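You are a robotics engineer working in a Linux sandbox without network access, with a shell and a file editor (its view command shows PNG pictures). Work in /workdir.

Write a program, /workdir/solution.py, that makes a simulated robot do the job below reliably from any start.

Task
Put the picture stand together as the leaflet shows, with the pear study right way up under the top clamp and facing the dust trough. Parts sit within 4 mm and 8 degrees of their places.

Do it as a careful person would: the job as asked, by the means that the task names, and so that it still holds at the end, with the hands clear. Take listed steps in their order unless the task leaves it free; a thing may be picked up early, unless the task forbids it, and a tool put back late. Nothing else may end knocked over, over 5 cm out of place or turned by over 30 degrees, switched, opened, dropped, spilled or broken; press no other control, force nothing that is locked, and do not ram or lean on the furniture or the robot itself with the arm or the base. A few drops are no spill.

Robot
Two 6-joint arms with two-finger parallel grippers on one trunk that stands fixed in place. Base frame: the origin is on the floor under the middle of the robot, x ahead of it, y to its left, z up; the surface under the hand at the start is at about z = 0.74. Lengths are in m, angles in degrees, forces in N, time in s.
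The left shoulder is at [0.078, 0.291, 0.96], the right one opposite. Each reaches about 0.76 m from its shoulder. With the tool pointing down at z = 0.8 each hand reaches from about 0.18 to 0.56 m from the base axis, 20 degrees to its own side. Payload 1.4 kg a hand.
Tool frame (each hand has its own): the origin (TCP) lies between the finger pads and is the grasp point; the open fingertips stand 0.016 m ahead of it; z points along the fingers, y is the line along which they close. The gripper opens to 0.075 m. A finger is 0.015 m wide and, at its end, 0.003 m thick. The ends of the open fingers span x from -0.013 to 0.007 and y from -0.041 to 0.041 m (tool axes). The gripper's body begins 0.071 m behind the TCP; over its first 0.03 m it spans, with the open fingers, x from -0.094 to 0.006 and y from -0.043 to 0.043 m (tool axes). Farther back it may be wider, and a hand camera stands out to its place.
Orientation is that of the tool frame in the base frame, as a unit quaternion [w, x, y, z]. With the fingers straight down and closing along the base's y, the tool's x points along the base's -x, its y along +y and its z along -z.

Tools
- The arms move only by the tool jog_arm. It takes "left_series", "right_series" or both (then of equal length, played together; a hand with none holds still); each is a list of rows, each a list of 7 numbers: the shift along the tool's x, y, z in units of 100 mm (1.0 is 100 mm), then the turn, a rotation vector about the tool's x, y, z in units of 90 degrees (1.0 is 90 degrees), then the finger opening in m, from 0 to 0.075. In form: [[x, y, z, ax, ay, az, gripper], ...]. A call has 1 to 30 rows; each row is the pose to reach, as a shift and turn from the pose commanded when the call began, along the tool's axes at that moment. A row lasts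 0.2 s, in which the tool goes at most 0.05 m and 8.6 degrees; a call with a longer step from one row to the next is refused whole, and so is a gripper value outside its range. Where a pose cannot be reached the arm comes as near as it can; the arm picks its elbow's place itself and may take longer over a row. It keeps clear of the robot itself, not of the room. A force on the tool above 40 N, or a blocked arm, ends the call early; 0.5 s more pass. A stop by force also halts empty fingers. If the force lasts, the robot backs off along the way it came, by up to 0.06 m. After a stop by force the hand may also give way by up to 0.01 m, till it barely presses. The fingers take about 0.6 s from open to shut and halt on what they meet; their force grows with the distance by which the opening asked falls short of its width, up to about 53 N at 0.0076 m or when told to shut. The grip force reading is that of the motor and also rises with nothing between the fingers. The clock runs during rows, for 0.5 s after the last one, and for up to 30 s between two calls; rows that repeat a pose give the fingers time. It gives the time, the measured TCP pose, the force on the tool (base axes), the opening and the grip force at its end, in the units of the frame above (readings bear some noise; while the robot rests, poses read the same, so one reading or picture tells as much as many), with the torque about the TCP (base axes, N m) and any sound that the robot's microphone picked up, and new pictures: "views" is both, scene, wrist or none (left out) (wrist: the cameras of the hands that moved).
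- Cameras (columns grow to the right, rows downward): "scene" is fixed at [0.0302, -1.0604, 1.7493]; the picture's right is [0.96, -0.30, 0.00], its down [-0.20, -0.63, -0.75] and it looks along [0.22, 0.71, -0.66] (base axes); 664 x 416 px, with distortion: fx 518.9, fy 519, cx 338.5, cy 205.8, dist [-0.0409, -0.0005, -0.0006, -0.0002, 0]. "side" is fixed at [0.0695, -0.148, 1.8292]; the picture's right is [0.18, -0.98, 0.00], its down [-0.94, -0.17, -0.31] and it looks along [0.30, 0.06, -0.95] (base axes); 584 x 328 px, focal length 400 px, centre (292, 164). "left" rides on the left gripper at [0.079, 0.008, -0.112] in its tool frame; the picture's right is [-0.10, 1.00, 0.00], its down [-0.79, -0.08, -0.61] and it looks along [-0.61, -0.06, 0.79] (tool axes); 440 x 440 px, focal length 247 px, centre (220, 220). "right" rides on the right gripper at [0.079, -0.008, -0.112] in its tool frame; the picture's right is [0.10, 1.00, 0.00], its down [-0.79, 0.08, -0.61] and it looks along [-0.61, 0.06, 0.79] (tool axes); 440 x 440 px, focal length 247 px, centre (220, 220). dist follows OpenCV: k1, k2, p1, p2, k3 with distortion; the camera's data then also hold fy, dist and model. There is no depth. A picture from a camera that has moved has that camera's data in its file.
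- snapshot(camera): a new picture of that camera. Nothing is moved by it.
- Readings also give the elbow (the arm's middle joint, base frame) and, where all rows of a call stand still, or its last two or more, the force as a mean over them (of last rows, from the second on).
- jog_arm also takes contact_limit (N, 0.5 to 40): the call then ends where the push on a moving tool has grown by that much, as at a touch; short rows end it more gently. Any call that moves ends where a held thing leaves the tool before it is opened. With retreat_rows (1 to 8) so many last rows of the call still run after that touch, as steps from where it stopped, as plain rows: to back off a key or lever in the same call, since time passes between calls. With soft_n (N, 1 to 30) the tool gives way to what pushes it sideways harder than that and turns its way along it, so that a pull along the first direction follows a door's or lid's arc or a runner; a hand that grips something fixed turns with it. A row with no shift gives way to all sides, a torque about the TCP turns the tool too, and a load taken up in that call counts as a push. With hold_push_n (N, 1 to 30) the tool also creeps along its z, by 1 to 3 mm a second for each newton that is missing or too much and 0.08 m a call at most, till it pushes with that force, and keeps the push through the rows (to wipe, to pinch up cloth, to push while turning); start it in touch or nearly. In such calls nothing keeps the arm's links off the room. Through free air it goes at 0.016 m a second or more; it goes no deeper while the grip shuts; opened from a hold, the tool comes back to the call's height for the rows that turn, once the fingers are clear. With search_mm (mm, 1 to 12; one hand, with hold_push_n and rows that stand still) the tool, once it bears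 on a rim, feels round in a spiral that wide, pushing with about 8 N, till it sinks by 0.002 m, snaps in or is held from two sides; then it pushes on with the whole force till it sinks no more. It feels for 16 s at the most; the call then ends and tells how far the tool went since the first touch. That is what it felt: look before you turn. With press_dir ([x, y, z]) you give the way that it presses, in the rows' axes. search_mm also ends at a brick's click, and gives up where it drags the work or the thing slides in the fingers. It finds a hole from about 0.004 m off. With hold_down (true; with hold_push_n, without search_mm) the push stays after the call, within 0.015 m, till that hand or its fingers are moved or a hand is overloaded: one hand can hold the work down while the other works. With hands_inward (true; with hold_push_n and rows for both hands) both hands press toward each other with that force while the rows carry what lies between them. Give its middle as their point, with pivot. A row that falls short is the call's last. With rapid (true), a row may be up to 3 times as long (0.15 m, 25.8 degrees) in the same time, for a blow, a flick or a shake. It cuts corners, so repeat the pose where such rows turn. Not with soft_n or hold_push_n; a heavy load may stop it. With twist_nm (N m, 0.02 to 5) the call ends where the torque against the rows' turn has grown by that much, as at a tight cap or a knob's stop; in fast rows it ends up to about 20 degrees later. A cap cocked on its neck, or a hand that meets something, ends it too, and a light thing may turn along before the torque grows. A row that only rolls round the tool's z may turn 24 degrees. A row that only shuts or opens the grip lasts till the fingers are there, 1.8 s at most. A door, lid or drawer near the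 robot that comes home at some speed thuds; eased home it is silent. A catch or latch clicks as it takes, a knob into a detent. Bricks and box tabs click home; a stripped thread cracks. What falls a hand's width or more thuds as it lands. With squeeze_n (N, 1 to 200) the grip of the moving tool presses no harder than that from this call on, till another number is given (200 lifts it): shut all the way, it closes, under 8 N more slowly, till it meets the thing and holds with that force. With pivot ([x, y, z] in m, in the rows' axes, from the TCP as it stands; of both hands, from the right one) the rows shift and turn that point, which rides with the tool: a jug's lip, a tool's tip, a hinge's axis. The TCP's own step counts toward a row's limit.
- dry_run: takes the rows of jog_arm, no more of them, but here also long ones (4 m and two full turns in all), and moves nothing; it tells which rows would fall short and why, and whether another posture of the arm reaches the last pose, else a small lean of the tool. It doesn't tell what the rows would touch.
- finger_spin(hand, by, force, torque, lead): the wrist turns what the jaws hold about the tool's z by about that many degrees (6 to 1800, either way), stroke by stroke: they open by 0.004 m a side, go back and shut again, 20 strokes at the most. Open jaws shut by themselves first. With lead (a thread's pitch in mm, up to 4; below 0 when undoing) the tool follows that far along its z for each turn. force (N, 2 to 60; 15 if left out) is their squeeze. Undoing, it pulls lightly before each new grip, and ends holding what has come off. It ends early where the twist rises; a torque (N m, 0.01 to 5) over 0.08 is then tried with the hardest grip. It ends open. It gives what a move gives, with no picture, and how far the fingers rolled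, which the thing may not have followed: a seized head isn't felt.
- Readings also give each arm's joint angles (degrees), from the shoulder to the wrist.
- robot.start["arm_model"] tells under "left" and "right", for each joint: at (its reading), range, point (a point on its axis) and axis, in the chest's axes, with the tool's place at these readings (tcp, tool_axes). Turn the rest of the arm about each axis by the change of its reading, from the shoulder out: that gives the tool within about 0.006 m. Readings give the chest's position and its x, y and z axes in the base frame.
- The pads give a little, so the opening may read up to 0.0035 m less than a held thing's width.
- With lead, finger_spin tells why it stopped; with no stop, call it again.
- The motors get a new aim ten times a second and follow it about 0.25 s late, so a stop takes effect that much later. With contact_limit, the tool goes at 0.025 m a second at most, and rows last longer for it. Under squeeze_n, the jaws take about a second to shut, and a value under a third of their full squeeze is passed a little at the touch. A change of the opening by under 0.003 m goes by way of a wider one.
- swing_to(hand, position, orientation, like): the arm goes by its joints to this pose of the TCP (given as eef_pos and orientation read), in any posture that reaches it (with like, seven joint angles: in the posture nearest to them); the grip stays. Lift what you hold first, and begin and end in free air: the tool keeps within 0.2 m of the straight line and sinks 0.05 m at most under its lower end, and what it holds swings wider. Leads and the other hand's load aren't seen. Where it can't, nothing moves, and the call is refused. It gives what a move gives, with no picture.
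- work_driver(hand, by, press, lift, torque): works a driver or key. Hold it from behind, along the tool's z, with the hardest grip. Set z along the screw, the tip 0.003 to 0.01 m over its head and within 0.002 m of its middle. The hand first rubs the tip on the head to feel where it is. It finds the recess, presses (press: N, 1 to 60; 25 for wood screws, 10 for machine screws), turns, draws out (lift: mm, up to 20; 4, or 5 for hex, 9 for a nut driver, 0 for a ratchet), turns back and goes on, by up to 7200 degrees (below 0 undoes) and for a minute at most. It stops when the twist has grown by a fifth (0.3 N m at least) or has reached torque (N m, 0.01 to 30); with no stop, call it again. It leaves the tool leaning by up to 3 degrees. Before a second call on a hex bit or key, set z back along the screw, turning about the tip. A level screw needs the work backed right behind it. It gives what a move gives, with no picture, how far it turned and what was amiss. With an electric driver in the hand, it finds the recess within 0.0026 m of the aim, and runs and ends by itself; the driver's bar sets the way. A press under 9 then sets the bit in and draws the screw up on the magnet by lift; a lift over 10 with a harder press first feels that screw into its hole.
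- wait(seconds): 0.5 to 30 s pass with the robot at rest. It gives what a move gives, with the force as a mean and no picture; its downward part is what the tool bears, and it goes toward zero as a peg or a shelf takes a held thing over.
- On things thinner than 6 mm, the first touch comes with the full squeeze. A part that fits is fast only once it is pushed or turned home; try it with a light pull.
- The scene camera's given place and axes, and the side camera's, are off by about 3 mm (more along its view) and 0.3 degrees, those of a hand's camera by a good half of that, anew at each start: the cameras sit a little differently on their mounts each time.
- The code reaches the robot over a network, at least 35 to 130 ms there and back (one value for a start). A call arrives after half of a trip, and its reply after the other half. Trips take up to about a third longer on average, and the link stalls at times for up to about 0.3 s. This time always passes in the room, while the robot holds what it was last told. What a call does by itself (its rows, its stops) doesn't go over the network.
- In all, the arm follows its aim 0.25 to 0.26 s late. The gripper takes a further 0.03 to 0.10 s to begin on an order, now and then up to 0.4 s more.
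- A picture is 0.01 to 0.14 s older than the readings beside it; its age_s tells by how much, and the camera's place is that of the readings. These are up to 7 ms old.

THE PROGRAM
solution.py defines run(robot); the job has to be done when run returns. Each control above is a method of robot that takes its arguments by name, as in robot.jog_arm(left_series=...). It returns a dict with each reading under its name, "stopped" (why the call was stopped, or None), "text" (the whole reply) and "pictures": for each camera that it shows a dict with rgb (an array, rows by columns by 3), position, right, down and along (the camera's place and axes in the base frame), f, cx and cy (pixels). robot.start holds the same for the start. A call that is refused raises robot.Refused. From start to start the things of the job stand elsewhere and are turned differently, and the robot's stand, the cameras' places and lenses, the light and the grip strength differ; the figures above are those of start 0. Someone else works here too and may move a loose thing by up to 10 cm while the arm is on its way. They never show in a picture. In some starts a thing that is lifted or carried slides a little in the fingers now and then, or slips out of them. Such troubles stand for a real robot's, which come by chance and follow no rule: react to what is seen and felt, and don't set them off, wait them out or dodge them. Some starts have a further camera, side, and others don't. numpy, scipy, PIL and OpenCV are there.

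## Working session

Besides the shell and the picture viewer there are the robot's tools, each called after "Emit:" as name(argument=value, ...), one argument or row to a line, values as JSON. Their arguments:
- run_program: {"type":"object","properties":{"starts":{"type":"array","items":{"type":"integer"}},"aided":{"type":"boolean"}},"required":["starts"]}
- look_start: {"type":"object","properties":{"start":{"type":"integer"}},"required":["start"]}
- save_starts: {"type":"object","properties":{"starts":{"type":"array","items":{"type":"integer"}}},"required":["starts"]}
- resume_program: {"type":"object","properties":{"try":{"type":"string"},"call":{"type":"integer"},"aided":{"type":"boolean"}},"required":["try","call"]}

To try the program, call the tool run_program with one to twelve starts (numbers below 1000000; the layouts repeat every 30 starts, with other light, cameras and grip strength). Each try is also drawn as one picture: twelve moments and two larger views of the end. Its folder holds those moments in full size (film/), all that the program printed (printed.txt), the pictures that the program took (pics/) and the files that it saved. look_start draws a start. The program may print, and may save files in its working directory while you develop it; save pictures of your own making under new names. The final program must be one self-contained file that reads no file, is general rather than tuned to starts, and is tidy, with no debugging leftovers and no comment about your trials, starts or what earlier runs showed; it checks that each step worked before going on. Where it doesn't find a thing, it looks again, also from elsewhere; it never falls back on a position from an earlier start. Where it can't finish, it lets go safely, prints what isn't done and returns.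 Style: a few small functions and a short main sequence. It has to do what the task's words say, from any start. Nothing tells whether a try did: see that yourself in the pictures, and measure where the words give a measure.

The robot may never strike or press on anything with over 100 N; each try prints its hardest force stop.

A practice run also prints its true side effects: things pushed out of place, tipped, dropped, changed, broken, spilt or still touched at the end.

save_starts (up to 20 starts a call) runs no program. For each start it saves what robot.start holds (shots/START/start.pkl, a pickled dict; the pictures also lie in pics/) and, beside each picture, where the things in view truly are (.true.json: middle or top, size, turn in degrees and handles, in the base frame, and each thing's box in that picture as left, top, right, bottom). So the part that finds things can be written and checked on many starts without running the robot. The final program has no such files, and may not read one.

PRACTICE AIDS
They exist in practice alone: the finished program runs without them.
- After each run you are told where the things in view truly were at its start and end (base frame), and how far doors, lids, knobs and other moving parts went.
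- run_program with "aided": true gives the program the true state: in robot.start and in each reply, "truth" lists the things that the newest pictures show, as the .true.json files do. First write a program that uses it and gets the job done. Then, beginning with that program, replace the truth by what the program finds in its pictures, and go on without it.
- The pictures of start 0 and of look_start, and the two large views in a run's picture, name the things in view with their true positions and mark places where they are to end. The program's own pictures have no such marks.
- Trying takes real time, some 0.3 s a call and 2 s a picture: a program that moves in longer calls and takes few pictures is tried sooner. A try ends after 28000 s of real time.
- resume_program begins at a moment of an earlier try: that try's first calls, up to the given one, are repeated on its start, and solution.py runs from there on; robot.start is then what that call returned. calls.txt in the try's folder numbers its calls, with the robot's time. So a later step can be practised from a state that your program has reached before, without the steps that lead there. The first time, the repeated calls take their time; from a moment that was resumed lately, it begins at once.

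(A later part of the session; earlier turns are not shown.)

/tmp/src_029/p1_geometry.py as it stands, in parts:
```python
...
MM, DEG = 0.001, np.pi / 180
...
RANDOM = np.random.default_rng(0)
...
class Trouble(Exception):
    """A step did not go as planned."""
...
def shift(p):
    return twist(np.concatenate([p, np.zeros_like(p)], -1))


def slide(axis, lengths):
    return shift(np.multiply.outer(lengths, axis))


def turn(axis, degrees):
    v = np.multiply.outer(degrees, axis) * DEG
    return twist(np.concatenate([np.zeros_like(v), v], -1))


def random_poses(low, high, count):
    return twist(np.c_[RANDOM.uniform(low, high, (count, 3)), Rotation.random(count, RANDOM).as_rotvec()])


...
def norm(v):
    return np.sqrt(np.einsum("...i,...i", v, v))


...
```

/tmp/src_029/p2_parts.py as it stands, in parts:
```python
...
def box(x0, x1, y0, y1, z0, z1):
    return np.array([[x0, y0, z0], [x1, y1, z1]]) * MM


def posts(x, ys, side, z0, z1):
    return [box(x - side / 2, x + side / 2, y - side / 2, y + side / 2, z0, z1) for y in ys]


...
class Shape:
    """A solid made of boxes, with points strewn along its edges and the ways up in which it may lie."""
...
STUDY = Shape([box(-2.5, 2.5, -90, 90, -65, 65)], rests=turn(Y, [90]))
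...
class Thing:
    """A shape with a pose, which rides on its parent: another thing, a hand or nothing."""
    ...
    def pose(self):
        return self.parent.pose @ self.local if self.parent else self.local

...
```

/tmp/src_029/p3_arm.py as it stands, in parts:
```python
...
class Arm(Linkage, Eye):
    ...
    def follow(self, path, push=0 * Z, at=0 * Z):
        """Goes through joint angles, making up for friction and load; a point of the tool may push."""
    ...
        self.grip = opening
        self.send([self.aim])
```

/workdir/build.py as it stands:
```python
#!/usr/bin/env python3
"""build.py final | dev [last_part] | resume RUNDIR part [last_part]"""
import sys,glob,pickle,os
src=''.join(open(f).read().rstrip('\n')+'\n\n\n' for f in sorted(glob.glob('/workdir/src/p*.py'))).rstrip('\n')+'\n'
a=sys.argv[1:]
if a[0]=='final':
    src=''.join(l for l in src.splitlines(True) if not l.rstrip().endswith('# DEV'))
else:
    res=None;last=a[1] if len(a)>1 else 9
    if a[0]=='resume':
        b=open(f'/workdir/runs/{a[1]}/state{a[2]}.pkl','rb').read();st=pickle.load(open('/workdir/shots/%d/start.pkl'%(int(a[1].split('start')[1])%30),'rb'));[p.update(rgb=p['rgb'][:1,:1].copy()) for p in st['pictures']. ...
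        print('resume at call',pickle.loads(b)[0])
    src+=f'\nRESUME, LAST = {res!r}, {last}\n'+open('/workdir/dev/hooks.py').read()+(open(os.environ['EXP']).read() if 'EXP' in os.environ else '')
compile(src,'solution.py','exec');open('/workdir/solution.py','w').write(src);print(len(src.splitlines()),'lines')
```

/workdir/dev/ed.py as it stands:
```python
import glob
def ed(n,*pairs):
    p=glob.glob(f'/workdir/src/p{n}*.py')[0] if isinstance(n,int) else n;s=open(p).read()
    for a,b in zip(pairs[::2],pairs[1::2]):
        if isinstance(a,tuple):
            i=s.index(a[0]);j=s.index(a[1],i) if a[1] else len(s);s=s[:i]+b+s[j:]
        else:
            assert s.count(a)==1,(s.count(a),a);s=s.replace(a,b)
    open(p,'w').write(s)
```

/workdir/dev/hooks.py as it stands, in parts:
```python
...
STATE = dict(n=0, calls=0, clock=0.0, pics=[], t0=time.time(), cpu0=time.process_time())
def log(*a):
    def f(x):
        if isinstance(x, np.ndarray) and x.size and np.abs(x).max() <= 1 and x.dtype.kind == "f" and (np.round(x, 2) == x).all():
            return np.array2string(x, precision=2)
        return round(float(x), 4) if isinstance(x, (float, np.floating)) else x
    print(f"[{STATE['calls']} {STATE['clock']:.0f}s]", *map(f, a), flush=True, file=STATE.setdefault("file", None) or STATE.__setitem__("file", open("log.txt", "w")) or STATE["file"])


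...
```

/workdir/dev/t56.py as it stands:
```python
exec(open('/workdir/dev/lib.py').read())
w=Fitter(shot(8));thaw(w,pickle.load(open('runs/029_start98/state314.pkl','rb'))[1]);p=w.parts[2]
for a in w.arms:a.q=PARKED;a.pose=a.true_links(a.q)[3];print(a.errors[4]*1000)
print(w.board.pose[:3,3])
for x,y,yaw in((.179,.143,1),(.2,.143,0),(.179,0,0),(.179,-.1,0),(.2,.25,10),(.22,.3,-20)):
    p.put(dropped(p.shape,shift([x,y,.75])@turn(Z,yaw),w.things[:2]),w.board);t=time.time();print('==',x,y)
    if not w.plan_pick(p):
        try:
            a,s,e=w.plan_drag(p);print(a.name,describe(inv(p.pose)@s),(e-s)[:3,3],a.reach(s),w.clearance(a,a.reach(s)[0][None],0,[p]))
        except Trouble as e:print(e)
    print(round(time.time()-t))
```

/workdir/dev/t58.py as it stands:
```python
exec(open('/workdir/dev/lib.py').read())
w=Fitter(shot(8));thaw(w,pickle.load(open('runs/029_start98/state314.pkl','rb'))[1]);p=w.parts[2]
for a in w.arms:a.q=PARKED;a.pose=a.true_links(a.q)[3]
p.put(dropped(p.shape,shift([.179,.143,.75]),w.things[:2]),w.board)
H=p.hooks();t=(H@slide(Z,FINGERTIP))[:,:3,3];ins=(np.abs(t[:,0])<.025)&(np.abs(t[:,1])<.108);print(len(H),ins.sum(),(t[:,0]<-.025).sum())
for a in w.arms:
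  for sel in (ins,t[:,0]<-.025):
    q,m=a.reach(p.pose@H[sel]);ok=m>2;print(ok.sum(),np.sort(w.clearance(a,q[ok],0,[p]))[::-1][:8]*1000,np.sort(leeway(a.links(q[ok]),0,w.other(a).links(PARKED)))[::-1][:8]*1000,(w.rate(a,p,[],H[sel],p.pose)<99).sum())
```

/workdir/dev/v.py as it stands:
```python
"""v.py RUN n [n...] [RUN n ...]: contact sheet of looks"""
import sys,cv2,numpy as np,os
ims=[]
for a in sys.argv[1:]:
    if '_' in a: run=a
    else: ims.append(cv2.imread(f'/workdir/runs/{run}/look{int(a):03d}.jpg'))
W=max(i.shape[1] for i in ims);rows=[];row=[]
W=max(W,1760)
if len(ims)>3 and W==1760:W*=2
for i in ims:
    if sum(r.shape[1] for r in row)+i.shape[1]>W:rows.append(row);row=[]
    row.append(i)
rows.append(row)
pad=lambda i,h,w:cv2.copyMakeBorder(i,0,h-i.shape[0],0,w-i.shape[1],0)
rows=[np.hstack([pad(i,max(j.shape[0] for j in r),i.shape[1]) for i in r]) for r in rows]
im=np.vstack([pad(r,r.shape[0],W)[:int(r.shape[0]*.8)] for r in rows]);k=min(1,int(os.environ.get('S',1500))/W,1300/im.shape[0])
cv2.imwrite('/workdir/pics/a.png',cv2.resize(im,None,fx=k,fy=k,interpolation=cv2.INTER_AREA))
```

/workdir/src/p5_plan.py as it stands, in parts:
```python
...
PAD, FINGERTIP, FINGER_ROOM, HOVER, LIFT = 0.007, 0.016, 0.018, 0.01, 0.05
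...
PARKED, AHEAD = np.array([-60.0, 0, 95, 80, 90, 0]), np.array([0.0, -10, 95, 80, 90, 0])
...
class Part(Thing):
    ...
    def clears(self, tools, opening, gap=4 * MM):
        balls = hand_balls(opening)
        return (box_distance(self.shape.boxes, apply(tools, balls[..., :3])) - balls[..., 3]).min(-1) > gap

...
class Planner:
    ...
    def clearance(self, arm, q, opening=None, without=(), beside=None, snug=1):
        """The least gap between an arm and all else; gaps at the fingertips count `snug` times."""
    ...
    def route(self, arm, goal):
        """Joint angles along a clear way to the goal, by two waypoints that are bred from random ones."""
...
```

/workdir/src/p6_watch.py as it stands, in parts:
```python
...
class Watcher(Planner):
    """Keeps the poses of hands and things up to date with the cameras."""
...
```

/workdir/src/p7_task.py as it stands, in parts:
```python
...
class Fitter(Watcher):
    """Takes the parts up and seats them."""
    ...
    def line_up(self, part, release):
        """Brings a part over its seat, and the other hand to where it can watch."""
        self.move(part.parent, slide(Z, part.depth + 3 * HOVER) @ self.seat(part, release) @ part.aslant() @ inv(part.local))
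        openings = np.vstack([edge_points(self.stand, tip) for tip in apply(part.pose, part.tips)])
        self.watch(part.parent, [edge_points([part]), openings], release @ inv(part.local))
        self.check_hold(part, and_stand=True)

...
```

```bash
cd /workdir/dev; ../py - <<'E'
from ed import ed
ed(2,("    points = points[..., None, :]\n    return norm(np.max","\n\ndef box_crossed"),"    return np.min([norm(points - np.clip(points, low, high)) for low, high in boxes], 0)\n")
ed(5,("        tools = shift(RANDOM.choice(tips","    def shoved"),'''        tools = shift(RANDOM.choice(tips, 100000)) @ random_poses(0, 0, 100000) @ shift(-FINGERTIP)
        tools = tools[tools[:, :3, 2] @ up < -0.7]
        return tools[self.clears(tools, 0, MM) & self.clears(tools @ slide(Z, -6 * MM), 0, MM)]

''',"PAD, FINGERTIP, FINGER_ROOM, HOVER, LIFT = 0.007, 0.016, 0.018, 0.01, 0.05","PAD, FINGER_ROOM, HOVER, LIFT = 0.007, 0.018, 0.01, 0.05\nFINGERTIP = np.array([0.0005, 0, 0.016])",
"(tool @ slide(Z, FINGERTIP))[:3, 3]","(tool @ shift(FINGERTIP))[:3, 3]",
"turn(Z, [-35, 35])","turn(Z, [-45, 45])","shift(0.014 * rotate","shift(0.016 * rotate")
E
cd ..; sed -i 's/slide(Z,FINGERTIP)/shift(FINGERTIP)/' dev/t58.py; ./py dev/t58.py;  ./py dev/t56.py | grep -v False | cut -c1-190
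```

```text
3558 60 1375
36 [14.09 14.06 14.   13.84 13.6  13.56 11.47  8.59] [17.5  15.32 12.18 11.84 11.72  7.6   5.73  4.3 ] 2
789 [-47.   -47.   -47.9  -48.56 -49.   -49.   -49.   -49.  ] [-23.5  -23.5  -23.95 -24.28 -24.5  -24.5  -24.5  -24.5 ] 0
28 [14.4  13.57  4.35 -2.08 -4.08 -4.82 -5.58 -8.38] [10.35  8.46  2.18 -1.04 -2.04 -2.41 -2.79 -4.19] 1
611 [-49.55 -50.51 -51.   -53.   -53.33 -54.31 -54.82 -55.41] [-24.77 -25.25 -25.5  -26.5  -26.67 -27.16 -27.41 -27.71] 0
[-11.66   5.24  -1.    -1.29   1.45  -0.26]
[ 6.45  6.68 -4.83  0.4  -0.29 -1.34]
[ 0.41 -0.09  0.75]
== 0.179 0.143
approach 16.0 right pad[0, -65, 11] z[-0.0, 0.71, -0.71] x[0.0, -0.71, -0.71] lean -6
drag left pad[10, -83, 13] z[-0.13, -0.16, -0.98] x[-0.99, -0.03, 0.14] -19.2 [45.  0.  0.] [13.21 -8.    0.   -0.    0.   18.92] True
left pad[10, -83, 13] z[-0.13, -0.16, -0.98] x[-0.99, -0.03, 0.14] [0.04 0.   0.  ] (array([ 45.81,  26.71, 128.21,  24.99,  76.55,  47.42]), np.float64(46.786110848939245)) [0.01]
8
== 0.2 0.143
approach 24.6 left pad[0, 95, 11] z[0.0, -0.5, -0.87] x[0.0, -0.87, 0.5] lean -12
drag right pad[-3, -116, 13] z[-0.11, -0.06, -0.99] x[-0.99, -0.01, 0.11] -19.6 [ 0. 45.  0.] [ 1.12 39.96 -0.    0.    0.   -0.55] True
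right pad[-3, -116, 13] z[-0.11, -0.06, -0.99] x[-0.99, -0.01, 0.11] [0.   0.04 0.  ] (array([ 59.07,  40.9 , 100.41,  41.72,  85.78,  59.56]), np.float64(46.282654406055315)) [0.01]
4
== 0.179 0
approach 12.0 right pad[0, -65, 7] z[-0.0, 0.5, -0.87] x[-0.0, 0.87, 0.5] lean 6
drag left pad[10, -88, 13] z[-0.15, 0.02, -0.99] x[-0.95, 0.27, 0.15] -19.3 [45.  0.  0.] [12.37 -7.31 -0.   -0.    0.   18.6 ] True
left pad[10, -88, 13] z[-0.15, 0.02, -0.99] x[-0.95, 0.27, 0.15] [0.04 0.   0.  ] (array([62.72, 55.83, 73.28, 57.4 , 81.16, 45.13]), np.float64(30.597050336698693)) [0.01]
6
== 0.179 -0.1
approach 9.9 right pad[0, -65, 7] z[-0.0, 0.5, -0.87] x[-0.0, 0.87, 0.5] lean 0
drag left pad[9, -82, 13] z[-0.02, -0.19, -0.98] x[-1.0, 0.02, 0.02] -19.2 [45.  0.  0.] [13.17 -7.32 -0.   -0.    0.   18.96] True
left pad[9, -82, 13] z[-0.02, -0.19, -0.98] x[-1.0, 0.02, 0.02] [0.05 0.   0.  ] (array([67.47, 59.16, 65.61, 46.99, 83.36, 65.12]), np.float64(41.00720484589052)) [0.01]
5
== 0.2 0.25
approach 17.8 right pad[0, -95, 11] z[-0.0, 0.71, -0.71] x[0.0, -0.71, -0.71] lean -6
5
== 0.22 0.3
approach 9.6 left pad[0, 95, 7] z[0.0, -0.5, -0.87] x[0.0, -0.87, 0.5] lean 0
3
```

```bash
cd /workdir/dev; ../py - <<'E'
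from ed import ed
ed(2,"TRUNK = Shape([box(-300, 150, -445, 445, 700, 835)] + posts(60, (-300, 300), 90, 835, 930)\n              + posts(","TRUNK = Shape([box(-300, 150, -445, 445, 805, 835), box(-300, 120, -445, 445, 700, 805)]\n              + posts(60, (-300, 300), 90, 835, 930) + posts(")
ed(5,"rest, beside=PARKED):","rest, beside=PARKED, shut=False):","self.clearance(arm, q[:, fit], openings, [part]","self.clearance(arm, q[:, fit], 0 if shut else openings, [part]","[pull @ start], tools, start)","[pull @ start], tools, start, shut=True)")
E
cd ..; sed -i 's/(.2,.25,10),(.22,.3,-20)/(.179,.1,180),(.19,-.1,180),(.18,.25,175)/' dev/t56.py;  ./py dev/t56.py | grep -v "False\|^left\|^right" | cut -c1-190; ./build.py resume 030_start98 301 2
```

```text
[-11.66   5.24  -1.    -1.29   1.45  -0.26]
[ 6.45  6.68 -4.83  0.4  -0.29 -1.34]
[ 0.41 -0.09  0.75]
== 0.179 0.143
approach 16.0 right pad[0, -65, 11] z[-0.0, 0.71, -0.71] x[0.0, -0.71, -0.71] lean -6
drag left pad[10, -83, 13] z[-0.13, -0.16, -0.98] x[-0.99, -0.03, 0.14] -19.2 [45.  0.  0.] [13.21 -8.    0.   -0.    0.   18.92] True
8
== 0.2 0.143
approach 21.1 left pad[0, 95, 7] z[0.0, -0.5, -0.87] x[0.0, -0.87, 0.5] lean -12
drag left pad[9, -84, 13] z[-0.06, -0.03, -1.0] x[-0.88, 0.47, 0.04] -19.7 [ -0. -45.   0.] [  2.65 -39.79   0.     0.     0.    -1.79] True
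7
== 0.179 0
approach 12.0 left pad[0, 65, 7] z[0.0, -0.5, -0.87] x[0.0, -0.87, 0.5] lean 0
drag left pad[9, 88, 13] z[-0.02, -0.03, -1.0] x[-0.96, 0.29, 0.01] -19.3 [45.  0.  0.] [ 12.37   7.31   0.     0.     0.   -18.6 ] True
5
== 0.179 -0.1
approach 14.0 left pad[0, 65, 7] z[0.0, -0.71, -0.71] x[-0.0, 0.71, -0.71] lean 6
drag left pad[10, 83, 13] z[-0.16, 0.11, -0.98] x[-0.87, 0.45, 0.19] -19.2 [45.  0.  0.] [ 13.02   7.17  -0.     0.     0.   -18.93] True
7
== 0.179 0.1
approach 13.3 left pad[0, 65, 7] z[0.0, -0.5, -0.87] x[0.0, -0.87, 0.5] lean 0
drag left pad[6, 87, 13] z[0.13, -0.21, -0.97] x[0.99, 0.11, 0.11] -18.3 [45.  0.  0.] [-11.96   2.     0.     0.    -0.    18.84] True
6
== 0.19 -0.1
approach 20.2 left pad[0, -65, 7] z[-0.0, 0.71, -0.71] x[0.0, -0.71, -0.71] lean 6
drag left pad[8, -80, 13] z[0.11, 0.05, -0.99] x[0.99, -0.11, 0.11] -19.5 [31.82 31.82  0.  ] [ -6.92 -28.6    0.    -0.    -0.   -15.24] True
8
== 0.18 0.25
approach 10.2 left pad[0, 95, 7] z[0.0, -0.5, -0.87] x[0.0, -0.87, 0.5] lean 0
drag left pad[-5, 117, 11] z[0.59, 0.01, -0.81] x[-0.29, -0.93, -0.22] -13.2 [56.57 56.57  0.  ] [ -9.47 -50.85  -0.     0.    -0.    19.34] True
9
resume at call 301
1716 lines
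```

Emit:
resume_program(
  try="030_start98",
  call=301,
  aided=true,
)

```text
start 98: the program ran to its end; ended at 846 s after 249 calls; force stops 0; side effects: none; picture: runs/031_start98/film.png
truly, at the start (base frame, m): square upright middle [0.518, 0.21, 0.864], turned -90.0 degrees; square upright middle [0.518, 0.12, 0.864], turned -90.0 degrees; grooved ledge middle [0.239, 0.153, 0.756], turned -87.0 degrees; small pear study middle [0.493, -0.365, 0.819], turned -90.0 degrees; top clamp middle [0.413, 0.16, 0.768], turned -90.0 degrees; dust trough middle [0.31, -0.415, 0.761], turned -113.0 degrees; picture stand work board middle [0.413, -0.1, 0.76], turned -90.0 degrees; stand foot middle [0.433, -0.1, 0.779], turned -90.0 degrees
truly, at the end (base frame, m): square upright middle [0.463, -0.015, 0.882], turned -90.0 degrees; square upright middle [0.463, -0.185, 0.882], turned -90.0 degrees; grooved ledge middle [0.186, 0.137, 0.75], turned -89.0 degrees; small pear study middle [0.493, -0.365, 0.819], turned -90.0 degrees; top clamp middle [0.413, 0.16, 0.768], turned -90.0 degrees; dust trough middle [0.31, -0.415, 0.761], turned -113.0 degrees; picture stand work board middle [0.413, -0.1, 0.76], turned -90.0 degrees; stand foot middle [0.433, -0.1, 0.779], turned -90.0 degrees
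Looking again: the ledge is not where it should be.
Looking again: the ledge is not where it should be.
Looking again: the ledge is not where it should be.
Looking again: the ledge is not where it should be.
Looking again: the ledge is not where it should be.
CRASH    assert STATE["troubles"] < 5, "too many troubles"
           ^^^^^^^^^^^^^^^^^^^^^
AssertionError: too many troubles
```

```bash
cd /workdir; X="match|look|down" W=190 dev/l 031_start98 238 740 | head -40; head -5 runs/030_start98/calls.txt | cut -c1-100; tail -2 runs/030_start98/calls.txt | cut -c1-100
```

```text
[301 0s] ========= ledge state 301 real 82
[301 0s] approach 16.1 right pad[0, -65, 11] z[-0.0, 0.71, -0.71] x[0.0, -0.71, -0.71] lean -6
[301 0s] drag left pad[11, -84, 13] z[-0.12, -0.02, -0.99] x[-0.99, 0.08, 0.11] -19.6 [45.0  0.0  0.0] [13.3 -8.3 -0.6 -0.7 -0.2 18.9] True
[312 460s] orient left [0.71] [-1.2  0.7  0.8 -0.3 -0.2 -0.2]
[312 460s] orient right [0.66 0.66 0.66 0.66] [ 2.4 -2.0  0.5  0.5  0.5  0.1]
[312 460s] presence ledge 0.11
[312 460s] TROUBLE the ledge is not where it should be
[338 495s] orient left [0.83] [-1.6  1.4  0.3  0.2  0.1 -0.1]
[342 499s] orient left [0.88] [-1.0  0.8 -0.4 -0.1 -0.3  0.2]
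[354 520s] orient right [0.80] [-0.7 -0.3  0.4 -0.2  0.0  0.3]
[358 525s] orient right [0.77] [-1.4 -2.0 -2.0  0.4 -0.1  0.2]
[360 526s] orient scene [0.82] [-1.3  0.8  0.2  0.0  0.0 -0.0]
[360 526s] presence [('foot', 0.81), ('ledge', 0.68), ('trough', 0.54), (' clamp', 0.62)]
[360 526s] ========= ledge state 360 real 178
[360 526s] approach 17.6 left pad[0, -65, 7] z[-0.0, 0.5, -0.87] x[-0.0, 0.87, 0.5] lean 0
[360 526s] drag left pad[9, -86, 13] z[-0.1, 0.02, -0.99] x[-0.95, 0.29, 0.11] -19.6 [45.0  0.0  0.0] [12.9 -7.8  0.3  0.1 -0.0 18.8] True
[375 556s] orient left [0.70] [-0.2 -0.3 -0.3 -0.2 -0.1 -0.1]
[375 556s] orient right [0.76] [-0.6  0.4 -0.2 -0.1 -0.1 -0.0]
[375 556s] presence ledge 0.25
[375 556s] TROUBLE the ledge is not where it should be
[397 582s] orient left [0.84] [ 0.2 -0.1 -0.3 -0.1 -0.3 -0.0]
[403 593s] orient left [0.87] [-0.3  0.3 -0.3  0.0 -0.1 -0.2]
[415 616s] orient right [0.76] [-0.0  1.4  0.4 -0.6 -0.1  0.1]
[419 620s] orient right [0.80] [ 0.1 -1.0 -0.9  0.4  0.0  0.1]
[421 621s] orient scene [0.79] [-1.3 -0.5  1.2 -0.0  0.0 -0.0]
[421 621s] presence [('foot', 0.79), ('ledge', 0.65), ('trough', 0.45), (' clamp', 0.7)]
[421 621s] identify dust trough [('rough', 195, 0.76), ('rough', 77, 0.58)] [ 302.0 -409.5  761.7    0.6   -0.6  156.7]
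[421 621s] ========= ledge state 421 real 274
[421 621s] approach 17.6 left pad[0, -65, 7] z[-0.0, 0.5, -0.87] x[-0.0, 0.87, 0.5] lean 0
[421 621s] drag left pad[10, -83, 13] z[-0.12, -0.1, -0.99] x[-0.85, -0.5, 0.16] -19.3 [45.0  0.0  0.0] [13.0 -7.7  0.5 -0.1 -0.1 18.9] True
[434 654s] orient left [0.73] [ 0.0  0.9  0.1 -0.1  0.0 -0.1]
[434 654s] orient right [0.80] [-1.1  0.8 -0.5 -0.2 -0.3 -0.1]
[434 654s] presence ledge 0.28
[434 654s] TROUBLE the ledge is not where it should be
[458 686s] orient left [0.84] [-0.8  0.0  0.7  0.1  0.0 -0.2]
[462 690s] orient left [0.83] [ 0.4  0.1  0.2  0.1 -0.1  0.0]
[474 712s] orient right [0.79] [ 0.0  0.7  0.4 -0.4  0.1  0.1]
[478 716s] orient right [0.82] [ 0.0 -1.0 -0.2  0.2 -0.0 -0.0]
[480 717s] orient scene [0.80] [ 0.2  0.9  0.2  0.0 -0.0  0.0]
[480 717s] presence [('foot', 0.8), ('ledge', 0.61), ('trough', 0.51), (' clamp', 0.7)]
1 1.5 s wait
2 1.6 s snapshot
3 3.1 s dry_run
4 7.1 s jog_arm
5 7.2 s dry_run
1038 1640.3 s dry_run
1039 1644.5 s jog_arm
```

```bash
cd /workdir; grep "look.*ledge" runs/031_start98/log.txt; S=1500 ./py dev/v.py 031_start98 1 8 15 22
```

```text
[312 460s] look 1 ['left', 'right'] ('ledge', [0.17, 0.05])
[375 556s] look 8 ['left', 'right'] ('ledge', [0.13, 0.43])
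[434 654s] look 15 ['left', 'right'] ('ledge', [0.2, 0.52])
[495 750s] look 22 ['left', 'right'] ('ledge', [0.11, 0.77])
[550 846s] look 29 ['left', 'right'] ('ledge', [0.0, 0.08])
```

View /workdir/pics/a.png

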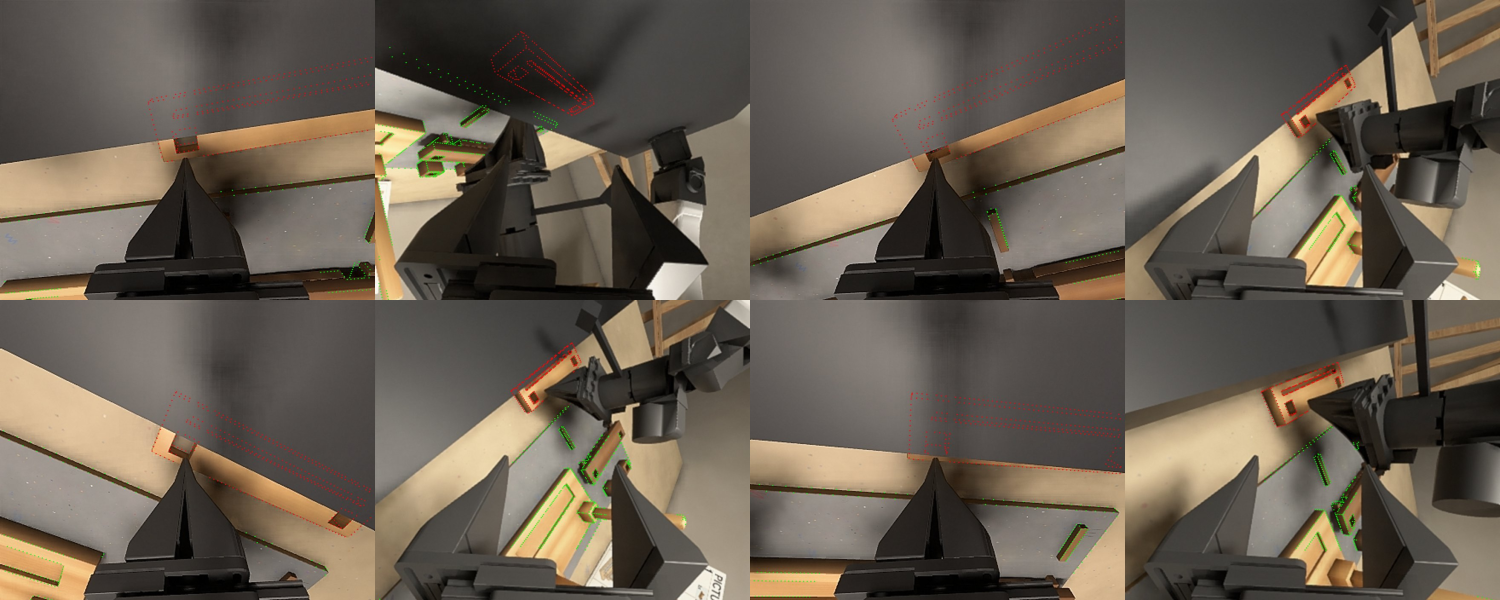

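```bash
cd /workdir/dev; ../py - <<'E'
from ed import ed
ed(2,"        return hidden\n","        return hidden\n\n\nPEDESTAL = Thing(\"pedestal\", Shape([box(-300, 168, -450, 450, 795, 853)]), at=0 * Z)  # as the cameras see it\n")
ed(4,"        for other in things:\n            shown","        for other in things + [PEDESTAL]:\n            shown","for thing in things], 0)\n\n    def misses","for thing in things + [PEDESTAL]], 0)\n\n    def misses")
ed(5,"        for thing in self.things:\n            seen &=","        for thing in self.things + [PEDESTAL]:\n            seen &=")
E
cd ..; ./build.py resume 030_start98 301 2
```

```text
resume at call 301
1719 lines
```

Emit:
resume_program(
  try="030_start98",
  call=301,
  aided=true,
)

```text
start 98: the program ran to its end; ended at 759 s after 227 calls; force stops 0; side effects: none; picture: runs/032_start98/film.png
truly, at the start (base frame, m): square upright middle [0.518, 0.21, 0.864], turned -90.0 degrees; square upright middle [0.518, 0.12, 0.864], turned -90.0 degrees; grooved ledge middle [0.239, 0.153, 0.756], turned -87.0 degrees; small pear study middle [0.493, -0.365, 0.819], turned -90.0 degrees; top clamp middle [0.413, 0.16, 0.768], turned -90.0 degrees; dust trough middle [0.31, -0.415, 0.761], turned -113.0 degrees; picture stand work board middle [0.413, -0.1, 0.76], turned -90.0 degrees; stand foot middle [0.433, -0.1, 0.779], turned -90.0 degrees
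truly, at the end (base frame, m): square upright middle [0.463, -0.015, 0.882], turned -90.0 degrees; square upright middle [0.463, -0.185, 0.882], turned -90.0 degrees; grooved ledge middle [0.454, -0.099, 0.818], turned -90.0 degrees; small pear study middle [0.493, -0.365, 0.819], turned -90.0 degrees; top clamp middle [0.413, 0.16, 0.768], turned -90.0 degrees; dust trough middle [0.31, -0.415, 0.761], turned -113.0 degrees
Not done: the dust trough is not in its place.
Not done: the pear study is not in its place.
Not done: the top clamp is not in its place.
```

```bash
cd /workdir; X="orient|match|look|down|False" W=190 dev/l 032_start98 238 480; cat > dev/x_drop.py <<'E'
ONLY = ("right upright", "left upright", "pear study")
LEFT = dict.fromkeys(ONLY, 1)
_fit2 = Fitter.fit
def fit(self, part):
    STATE["troubles"] = 0
    if part.name in ONLY:
        try:
            _fit2(self, part)
        except (Trouble, AssertionError) as e:
            log("TROUBLE GAVEUP", e)
            if part.held: raise
            part.parent = self.scenery[1]
Fitter.fit = fit
Fitter.inspect = Fitter.finish = lambda self: None
_travel = Watcher.travel
def travel(self, arm, q):
    part = next((p for p in self.parts if p.parent is arm), None)
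    if part and LEFT.get(part.name):
        LEFT[part.name] -= 1
        path = self.route(arm, q); rng = np.random.default_rng(int(abs(arm.q[0]) * 1e4))
        arm.follow(path[:rng.integers(1, len(path))])
        log("dropping at", part.pose[:3, 3] / MM)
        arm.set_grip(min(arm.opening + .03, .075)); self.robot.wait(seconds=1.5); arm.set_grip(0)
        raise Trouble("FORCED DROP")
    _travel(self, arm, q)
Watcher.travel = travel
_place = Fitter.place
def place(self, part, release):
    if part.shape is STUDY and "ledge" not in ONLY:
        self.line_up(part, release); log("STUDY LINED UP"); raise ZeroDivisionError
    _place(self, part, release)
Fitter.place = place
_print = print
def print(*a, **k):
    if k: _print(*a, **k)
E
sed -i 's/^ONLY = .*/ONLY = ("right upright", "left upright")/' dev/x_drop.py; EXP=dev/x_drop.py ./build.py dev
```

```text
[301 0s] ========= ledge state 301 real 1
[301 0s] approach 16.1 right pad[0, -65, 11] z[-0.0, 0.71, -0.71] x[0.0, -0.71, -0.71] lean -6
[301 0s] drag left pad[11, -84, 13] z[-0.12, -0.02, -0.99] x[-0.99, 0.08, 0.11] -19.6 [45.0  0.0  0.0] [13.3 -8.3 -0.6 -0.7 -0.2 18.9] True
[312 460s] presence ledge 0.7
[316 464s] hooked [ 1.1  0.4 -2.0  0.1 -0.0 -0.0]
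[318 467s] dragged [45.0  0.1  0.8] [-1.2  0.1  4.2]
[352 521s] SOUND   row 12: the arm would meet the robot's body; short by 0.005 m and 4.0 degrees; no clear posture reaches the last pose from here; it does with the tool turned by [-11.0, 4.
[354 522s] presence [('foot', 0.82), ('ledge', 0.27), ('trough', 0.55), (' clamp', 0.72)]
[354 522s] identify ledge [('ledge', 201, 0.82), ('ledge', 196, 0.8)] [200.7 138.0 747.0   0.7  -0.2  12.3]
[354 522s] ========= ledge state 354 real 113
[354 522s] approach 18.8 left pad[0, -65, 7] z[-0.0, 0.5, -0.87] x[-0.0, 0.87, 0.5] lean 0
[367 560s] presence ledge 0.59
[371 563s] grasp error [-0.1 -0.3 -1.5 -0.2 -0.1  0.0]
[373 564s] closed 0.0501 [-0.4  0.4 -1.3 -0.3 -0.2  0.1]
[380 568s] in hand [ 1.9 -1.4  0.6 -0.3 -1.6  0.3] 0.0501
[380 568s] facing 93
[380 568s] presence ledge 0.59
[380 568s] ========= ledge state 380 real 183
[380 568s] placing cost inf
[380 568s] plan_handover ledge 8.3 pad[-20, 0, 0] z[1.0, -0.0, 0.0] x[0.0, 1.0, -0.0]
[391 588s] in hand [ 2.9 -1.0 -0.7  0.0 -0.5  0.5] 0.0501
[391 588s] facing 93
[391 588s] presence ledge 0.58
[401 600s] grasp error [ 0.9  0.2  0.6  0.0  0.2 -0.1]
[403 601s] closed 0.0196 [ 0.1 -0.4  0.8  0.2  0.1 -0.1]
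[411 606s] ========= ledge state 411 real 242
[411 606s] placing cost inf
[413 612s] plan_handover ledge 5.1 pad[0, 95, 7] z[0.0, -0.87, -0.5] x[-0.0, 0.5, -0.87]
[422 628s] in hand [ 0.2  0.8 -2.8 -0.2 -0.7  0.1] 0.0196
[422 628s] facing 85
[422 628s] presence ledge 0.66
[434 641s] grasp error [-0.0  0.8  0.4 -0.2 -0.1  0.1]
[436 642s] closed 0.0497 [-0.7  1.0  0.6 -0.3 -0.2  0.2]
[444 647s] ========= ledge state 444 real 319
[444 647s] placing cost 3.6472
[453 665s] in hand [-1.8 -0.3  1.9  0.5  0.5 -0.4] 0.0497
[453 665s] facing 60
[453 665s] presence ledge 0.63
[453 665s] presence foot 0.72
[464 671s] in hand [-1.8 -0.6  1.4  0.1  0.6 -0.4] 0.0497
[464 671s] facing 57
[464 671s] presence ledge 0.66
[464 671s] presence foot 0.79
[472 677s] touch [-1.9 -0.1  0.8 -2.2 -0.1  0.9]
[474 683s] swept [  6.6   3.7 -16.3   3.0   3.6 -10.9]
[476 686s] righted [  0.2   3.9 -38.4  -2.0   3.8 -32.9]
[479 687s] in hand [-1.5 -0.8  2.0  0.1  0.7 -0.4] 0.0497
[479 687s] facing 51
[479 687s] presence ledge 0.68
[479 687s] seen [ -0.4   2.7 -38.7  -2.3   2.6 -32.6] [2.1 0.9 0.6]
1754 lines
```

Emit:
run_program(
  starts=[60,61,62,63,64,65,66,67],
  aided=true,
)

```text
start 60: the program ran to its end; ended at 1071 s after 670 calls; force stops 0; side effects: none; picture: runs/033_start60/film.png
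truly, at the start (base frame, m): square upright middle [0.518, 0.16, 0.864], turned -90.0 degrees; square upright middle [0.518, 0.07, 0.864], turned -90.0 degrees; grooved ledge middle [0.256, 0.179, 0.758], turned -89.0 degrees; small pear study middle [0.493, -0.415, 0.819], turned -90.0 degrees; top clamp middle [0.413, 0.11, 0.768], turned -90.0 degrees; dust trough middle [0.306, -0.456, 0.761], turned -53.0 degrees; picture stand work board middle [0.413, -0.15, 0.76], turned -90.0 degrees; stand foot middle [0.433, -0.15, 0.779], turned -90.0 degrees
truly, at the end (base frame, m): square upright middle [0.597, 0.245, 0.756], turned -90.0 degrees; square upright middle [0.463, -0.235, 0.882], turned -90.0 degrees; grooved ledge middle [0.256, 0.179, 0.758], turned -89.0 degrees; small pear study middle [0.493, -0.415, 0.819], turned -90.0 degrees; top clamp middle [0.413, 0.11, 0.768], turned -90.0 degrees; dust trough middle [0.306, -0.456, 0.761], turned -53.0 degrees; stand foot middle [0.433, -0.15, 0.779], turned -90.0 degrees; picture stand work board middle [0.413, -0.15, 0.76], turned -90.0 degrees; leaflet middle [0.689, -0.209, 0.873], turned -91.0 degrees

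start 61: the program ran to its end; ended at 666 s after 461 calls; force stops 0; side effects: none; picture: runs/033_start61/film.png
truly, at the start (base frame, m): square upright middle [0.568, 0.16, 0.864], turned -90.0 degrees; square upright middle [0.568, 0.07, 0.864], turned -90.0 degrees; grooved ledge middle [0.298, 0.011, 0.757], turned 93.0 degrees; small pear study middle [0.543, -0.415, 0.819], turned -90.0 degrees; top clamp middle [0.473, 0.222, 0.764], turned 178.0 degrees; dust trough middle [0.336, -0.344, 0.761], turned 103.0 degrees; stand foot middle [0.483, -0.15, 0.779], turned -90.0 degrees; picture stand work board middle [0.463, -0.15, 0.76], turned -90.0 degrees
truly, at the end (base frame, m): square upright middle [0.513, -0.065, 0.882], turned 0.0 degrees; square upright middle [0.513, -0.235, 0.882], turned -90.0 degrees; grooved ledge middle [0.298, 0.011, 0.757], turned 93.0 degrees; small pear study middle [0.543, -0.415, 0.819], turned -90.0 degrees; top clamp middle [0.473, 0.222, 0.764], turned 178.0 degrees; dust trough middle [0.336, -0.344, 0.761], turned 103.0 degrees; stand foot middle [0.483, -0.15, 0.779], turned -90.0 degrees; picture stand work board middle [0.463, -0.15, 0.76], turned -90.0 degrees; leaflet middle [0.778, -0.159, 0.873], turned -92.0 degrees

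start 62: the program ran to its end; ended at 1143 s after 701 calls; force stops 0; side effects: none; picture: runs/033_start62/film.png
truly, at the start (base frame, m): square upright middle [0.568, 0.11, 0.864], turned -90.0 degrees; square upright middle [0.568, 0.02, 0.864], turned -90.0 degrees; grooved ledge middle [0.327, 0.03, 0.766], turned -86.0 degrees; small pear study middle [0.543, -0.465, 0.819], turned -90.0 degrees; top clamp middle [0.463, 0.06, 0.768], turned -90.0 degrees; dust trough middle [0.429, -0.433, 0.761], turned 78.0 degrees; stand foot middle [0.483, -0.2, 0.779], turned -90.0 degrees; picture stand work board middle [0.463, -0.2, 0.76], turned -90.0 degrees
truly, at the end (base frame, m): square upright middle [0.627, 0.007, 0.749], turned -180.0 degrees; square upright middle [0.569, -0.205, 0.79], turned 90.0 degrees; grooved ledge middle [0.327, 0.03, 0.766], turned -86.0 degrees; small pear study middle [0.543, -0.465, 0.819], turned -90.0 degrees; top clamp middle [0.463, 0.06, 0.768], turned -90.0 degrees; dust trough middle [0.429, -0.433, 0.761], turned 78.0 degrees; stand foot middle [0.483, -0.2, 0.779], turned -90.0 degrees; picture stand work board middle [0.463, -0.2, 0.76], turned -90.0 degrees; leaflet middle [0.733, -0.164, 0.873], turned -90.0 degrees

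start 63: the program ran to its end; ended at 1136 s after 697 calls; force stops 0; side effects: none; picture: runs/033_start63/film.png
truly, at the start (base frame, m): square upright middle [0.568, 0.21, 0.864], turned -90.0 degrees; square upright middle [0.568, 0.12, 0.864], turned -90.0 degrees; grooved ledge middle [0.38, 0.226, 0.767], turned -110.0 degrees; small pear study middle [0.543, -0.365, 0.819], turned -90.0 degrees; top clamp middle [0.496, 0.244, 0.768], turned 95.0 degrees; dust trough middle [0.386, -0.335, 0.761], turned 150.0 degrees; picture stand work board middle [0.463, -0.1, 0.76], turned -90.0 degrees; stand foot middle [0.483, -0.1, 0.779], turned -90.0 degrees
truly, at the end (base frame, m): square upright middle [0.513, -0.015, 0.882], turned -90.0 degrees; square upright middle [0.689, 0.142, 0.754], turned -55.0 degrees; grooved ledge middle [0.38, 0.226, 0.767], turned -110.0 degrees; small pear study middle [0.543, -0.365, 0.819], turned -90.0 degrees; top clamp middle [0.497, 0.244, 0.768], turned 95.0 degrees; dust trough middle [0.386, -0.335, 0.761], turned 150.0 degrees; stand foot middle [0.483, -0.1, 0.779], turned -90.0 degrees; picture stand work board middle [0.463, -0.1, 0.76], turned -90.0 degrees; leaflet middle [0.767, -0.105, 0.873], turned -98.0 degrees

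start 64: the program ran to its end; ended at 1209 s after 720 calls; force stops 0; side effects: none; picture: runs/033_start64/film.png
truly, at the start (base frame, m): square upright middle [0.518, 0.11, 0.864], turned -90.0 degrees; square upright middle [0.518, 0.02, 0.864], turned -90.0 degrees; grooved ledge middle [0.276, 0.019, 0.766], turned -70.0 degrees; small pear study middle [0.493, -0.465, 0.819], turned -90.0 degrees; top clamp middle [0.413, 0.06, 0.768], turned -90.0 degrees; dust trough middle [0.276, -0.446, 0.761], turned 83.0 degrees; stand foot middle [0.433, -0.2, 0.779], turned -90.0 degrees; picture stand work board middle [0.413, -0.2, 0.76], turned -90.0 degrees
truly, at the end (base frame, m): square upright middle [0.462, -0.114, 0.882], turned -180.0 degrees; square upright middle [0.612, -0.166, 0.822], turned -87.0 degrees; grooved ledge middle [0.275, 0.019, 0.766], turned -71.0 degrees; small pear study middle [0.493, -0.465, 0.819], turned -90.0 degrees; top clamp middle [0.413, 0.06, 0.768], turned -90.0 degrees; dust trough middle [0.276, -0.446, 0.761], turned 83.0 degrees; stand foot middle [0.432, -0.199, 0.779], turned -90.0 degrees; picture stand work board middle [0.413, -0.2, 0.76], turned -90.0 degrees; leaflet middle [0.723, -0.156, 0.873], turned -84.0 degrees

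start 65: the program ran to its end; ended at 1344 s after 862 calls; force stops 0; side effects: none; picture: runs/033_start65/film.png
truly, at the start (base frame, m): square upright middle [0.518, 0.21, 0.864], turned -90.0 degrees; square upright middle [0.518, 0.12, 0.864], turned -90.0 degrees; grooved ledge middle [0.289, 0.16, 0.765], turned -61.0 degrees; small pear study middle [0.493, -0.365, 0.819], turned -90.0 degrees; top clamp middle [0.451, 0.25, 0.767], turned 80.0 degrees; dust trough middle [0.3, -0.229, 0.761], turned -89.0 degrees; stand foot middle [0.433, -0.1, 0.779], turned -90.0 degrees; picture stand work board middle [0.413, -0.1, 0.76], turned -90.0 degrees
truly, at the end (base frame, m): square upright middle [0.461, -0.015, 0.882], turned -90.0 degrees; square upright middle [0.462, -0.185, 0.882], turned -90.0 degrees; grooved ledge middle [0.289, 0.16, 0.765], turned -61.0 degrees; small pear study middle [0.493, -0.365, 0.819], turned -90.0 degrees; top clamp middle [0.451, 0.25, 0.767], turned 80.0 degrees; dust trough middle [0.3, -0.229, 0.761], turned -89.0 degrees; stand foot middle [0.432, -0.1, 0.779], turned -90.0 degrees; picture stand work board middle [0.413, -0.1, 0.76], turned -90.0 degrees; leaflet middle [0.71, -0.1, 0.873], turned -94.0 degrees

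start 66: the program ran to its end; ended at 820 s after 534 calls; force stops 0; side effects: none; picture: runs/033_start66/film.png
truly, at the start (base frame, m): square upright middle [0.568, 0.16, 0.864], turned -90.0 degrees; square upright middle [0.568, 0.07, 0.864], turned -90.0 degrees; grooved ledge middle [0.325, 0.044, 0.765], turned 98.0 degrees; small pear study middle [0.543, -0.415, 0.819], turned -90.0 degrees; top clamp middle [0.463, 0.11, 0.768], turned -90.0 degrees; dust trough middle [0.324, -0.357, 0.761], turned 94.0 degrees; stand foot middle [0.483, -0.15, 0.779], turned -90.0 degrees; picture stand work board middle [0.463, -0.15, 0.76], turned -90.0 degrees
truly, at the end (base frame, m): square upright middle [0.512, -0.064, 0.882], turned -90.0 degrees; square upright middle [0.512, -0.234, 0.882], turned 90.0 degrees; grooved ledge middle [0.324, 0.044, 0.765], turned 98.0 degrees; small pear study middle [0.543, -0.415, 0.819], turned -90.0 degrees; top clamp middle [0.463, 0.11, 0.768], turned -90.0 degrees; dust trough middle [0.324, -0.357, 0.761], turned 94.0 degrees; stand foot middle [0.482, -0.149, 0.779], turned -90.0 degrees; picture stand work board middle [0.463, -0.15, 0.76], turned -90.0 degrees; leaflet middle [0.773, -0.169, 0.873], turned -97.0 degrees

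start 67: the program ran to its end; ended at 1375 s after 829 calls; force stops 0; side effects: none; picture: runs/033_start67/film.png
truly, at the start (base frame, m): square upright middle [0.568, 0.16, 0.864], turned -90.0 degrees; square upright middle [0.568, 0.07, 0.864], turned -90.0 degrees; grooved ledge middle [0.363, 0.11, 0.768], turned -90.0 degrees; small pear study middle [0.543, -0.415, 0.819], turned -90.0 degrees; top clamp middle [0.463, 0.11, 0.768], turned -90.0 degrees; dust trough middle [0.353, -0.418, 0.761], turned 81.0 degrees; stand foot middle [0.483, -0.15, 0.779], turned -90.0 degrees; picture stand work board middle [0.463, -0.15, 0.76], turned -90.0 degrees
truly, at the end (base frame, m): square upright middle [0.513, -0.065, 0.882], turned 90.0 degrees; square upright middle [0.664, -0.048, 0.838], turned -78.0 degrees; grooved ledge middle [0.363, 0.11, 0.768], turned -90.0 degrees; small pear study middle [0.543, -0.415, 0.819], turned -90.0 degrees; top clamp middle [0.463, 0.11, 0.768], turned -90.0 degrees; dust trough middle [0.353, -0.418, 0.761], turned 81.0 degrees; stand foot middle [0.483, -0.15, 0.779], turned -90.0 degrees; picture stand work board middle [0.463, -0.15, 0.76], turned -90.0 degrees; leaflet middle [0.744, -0.217, 0.873], turned -88.0 degrees
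```

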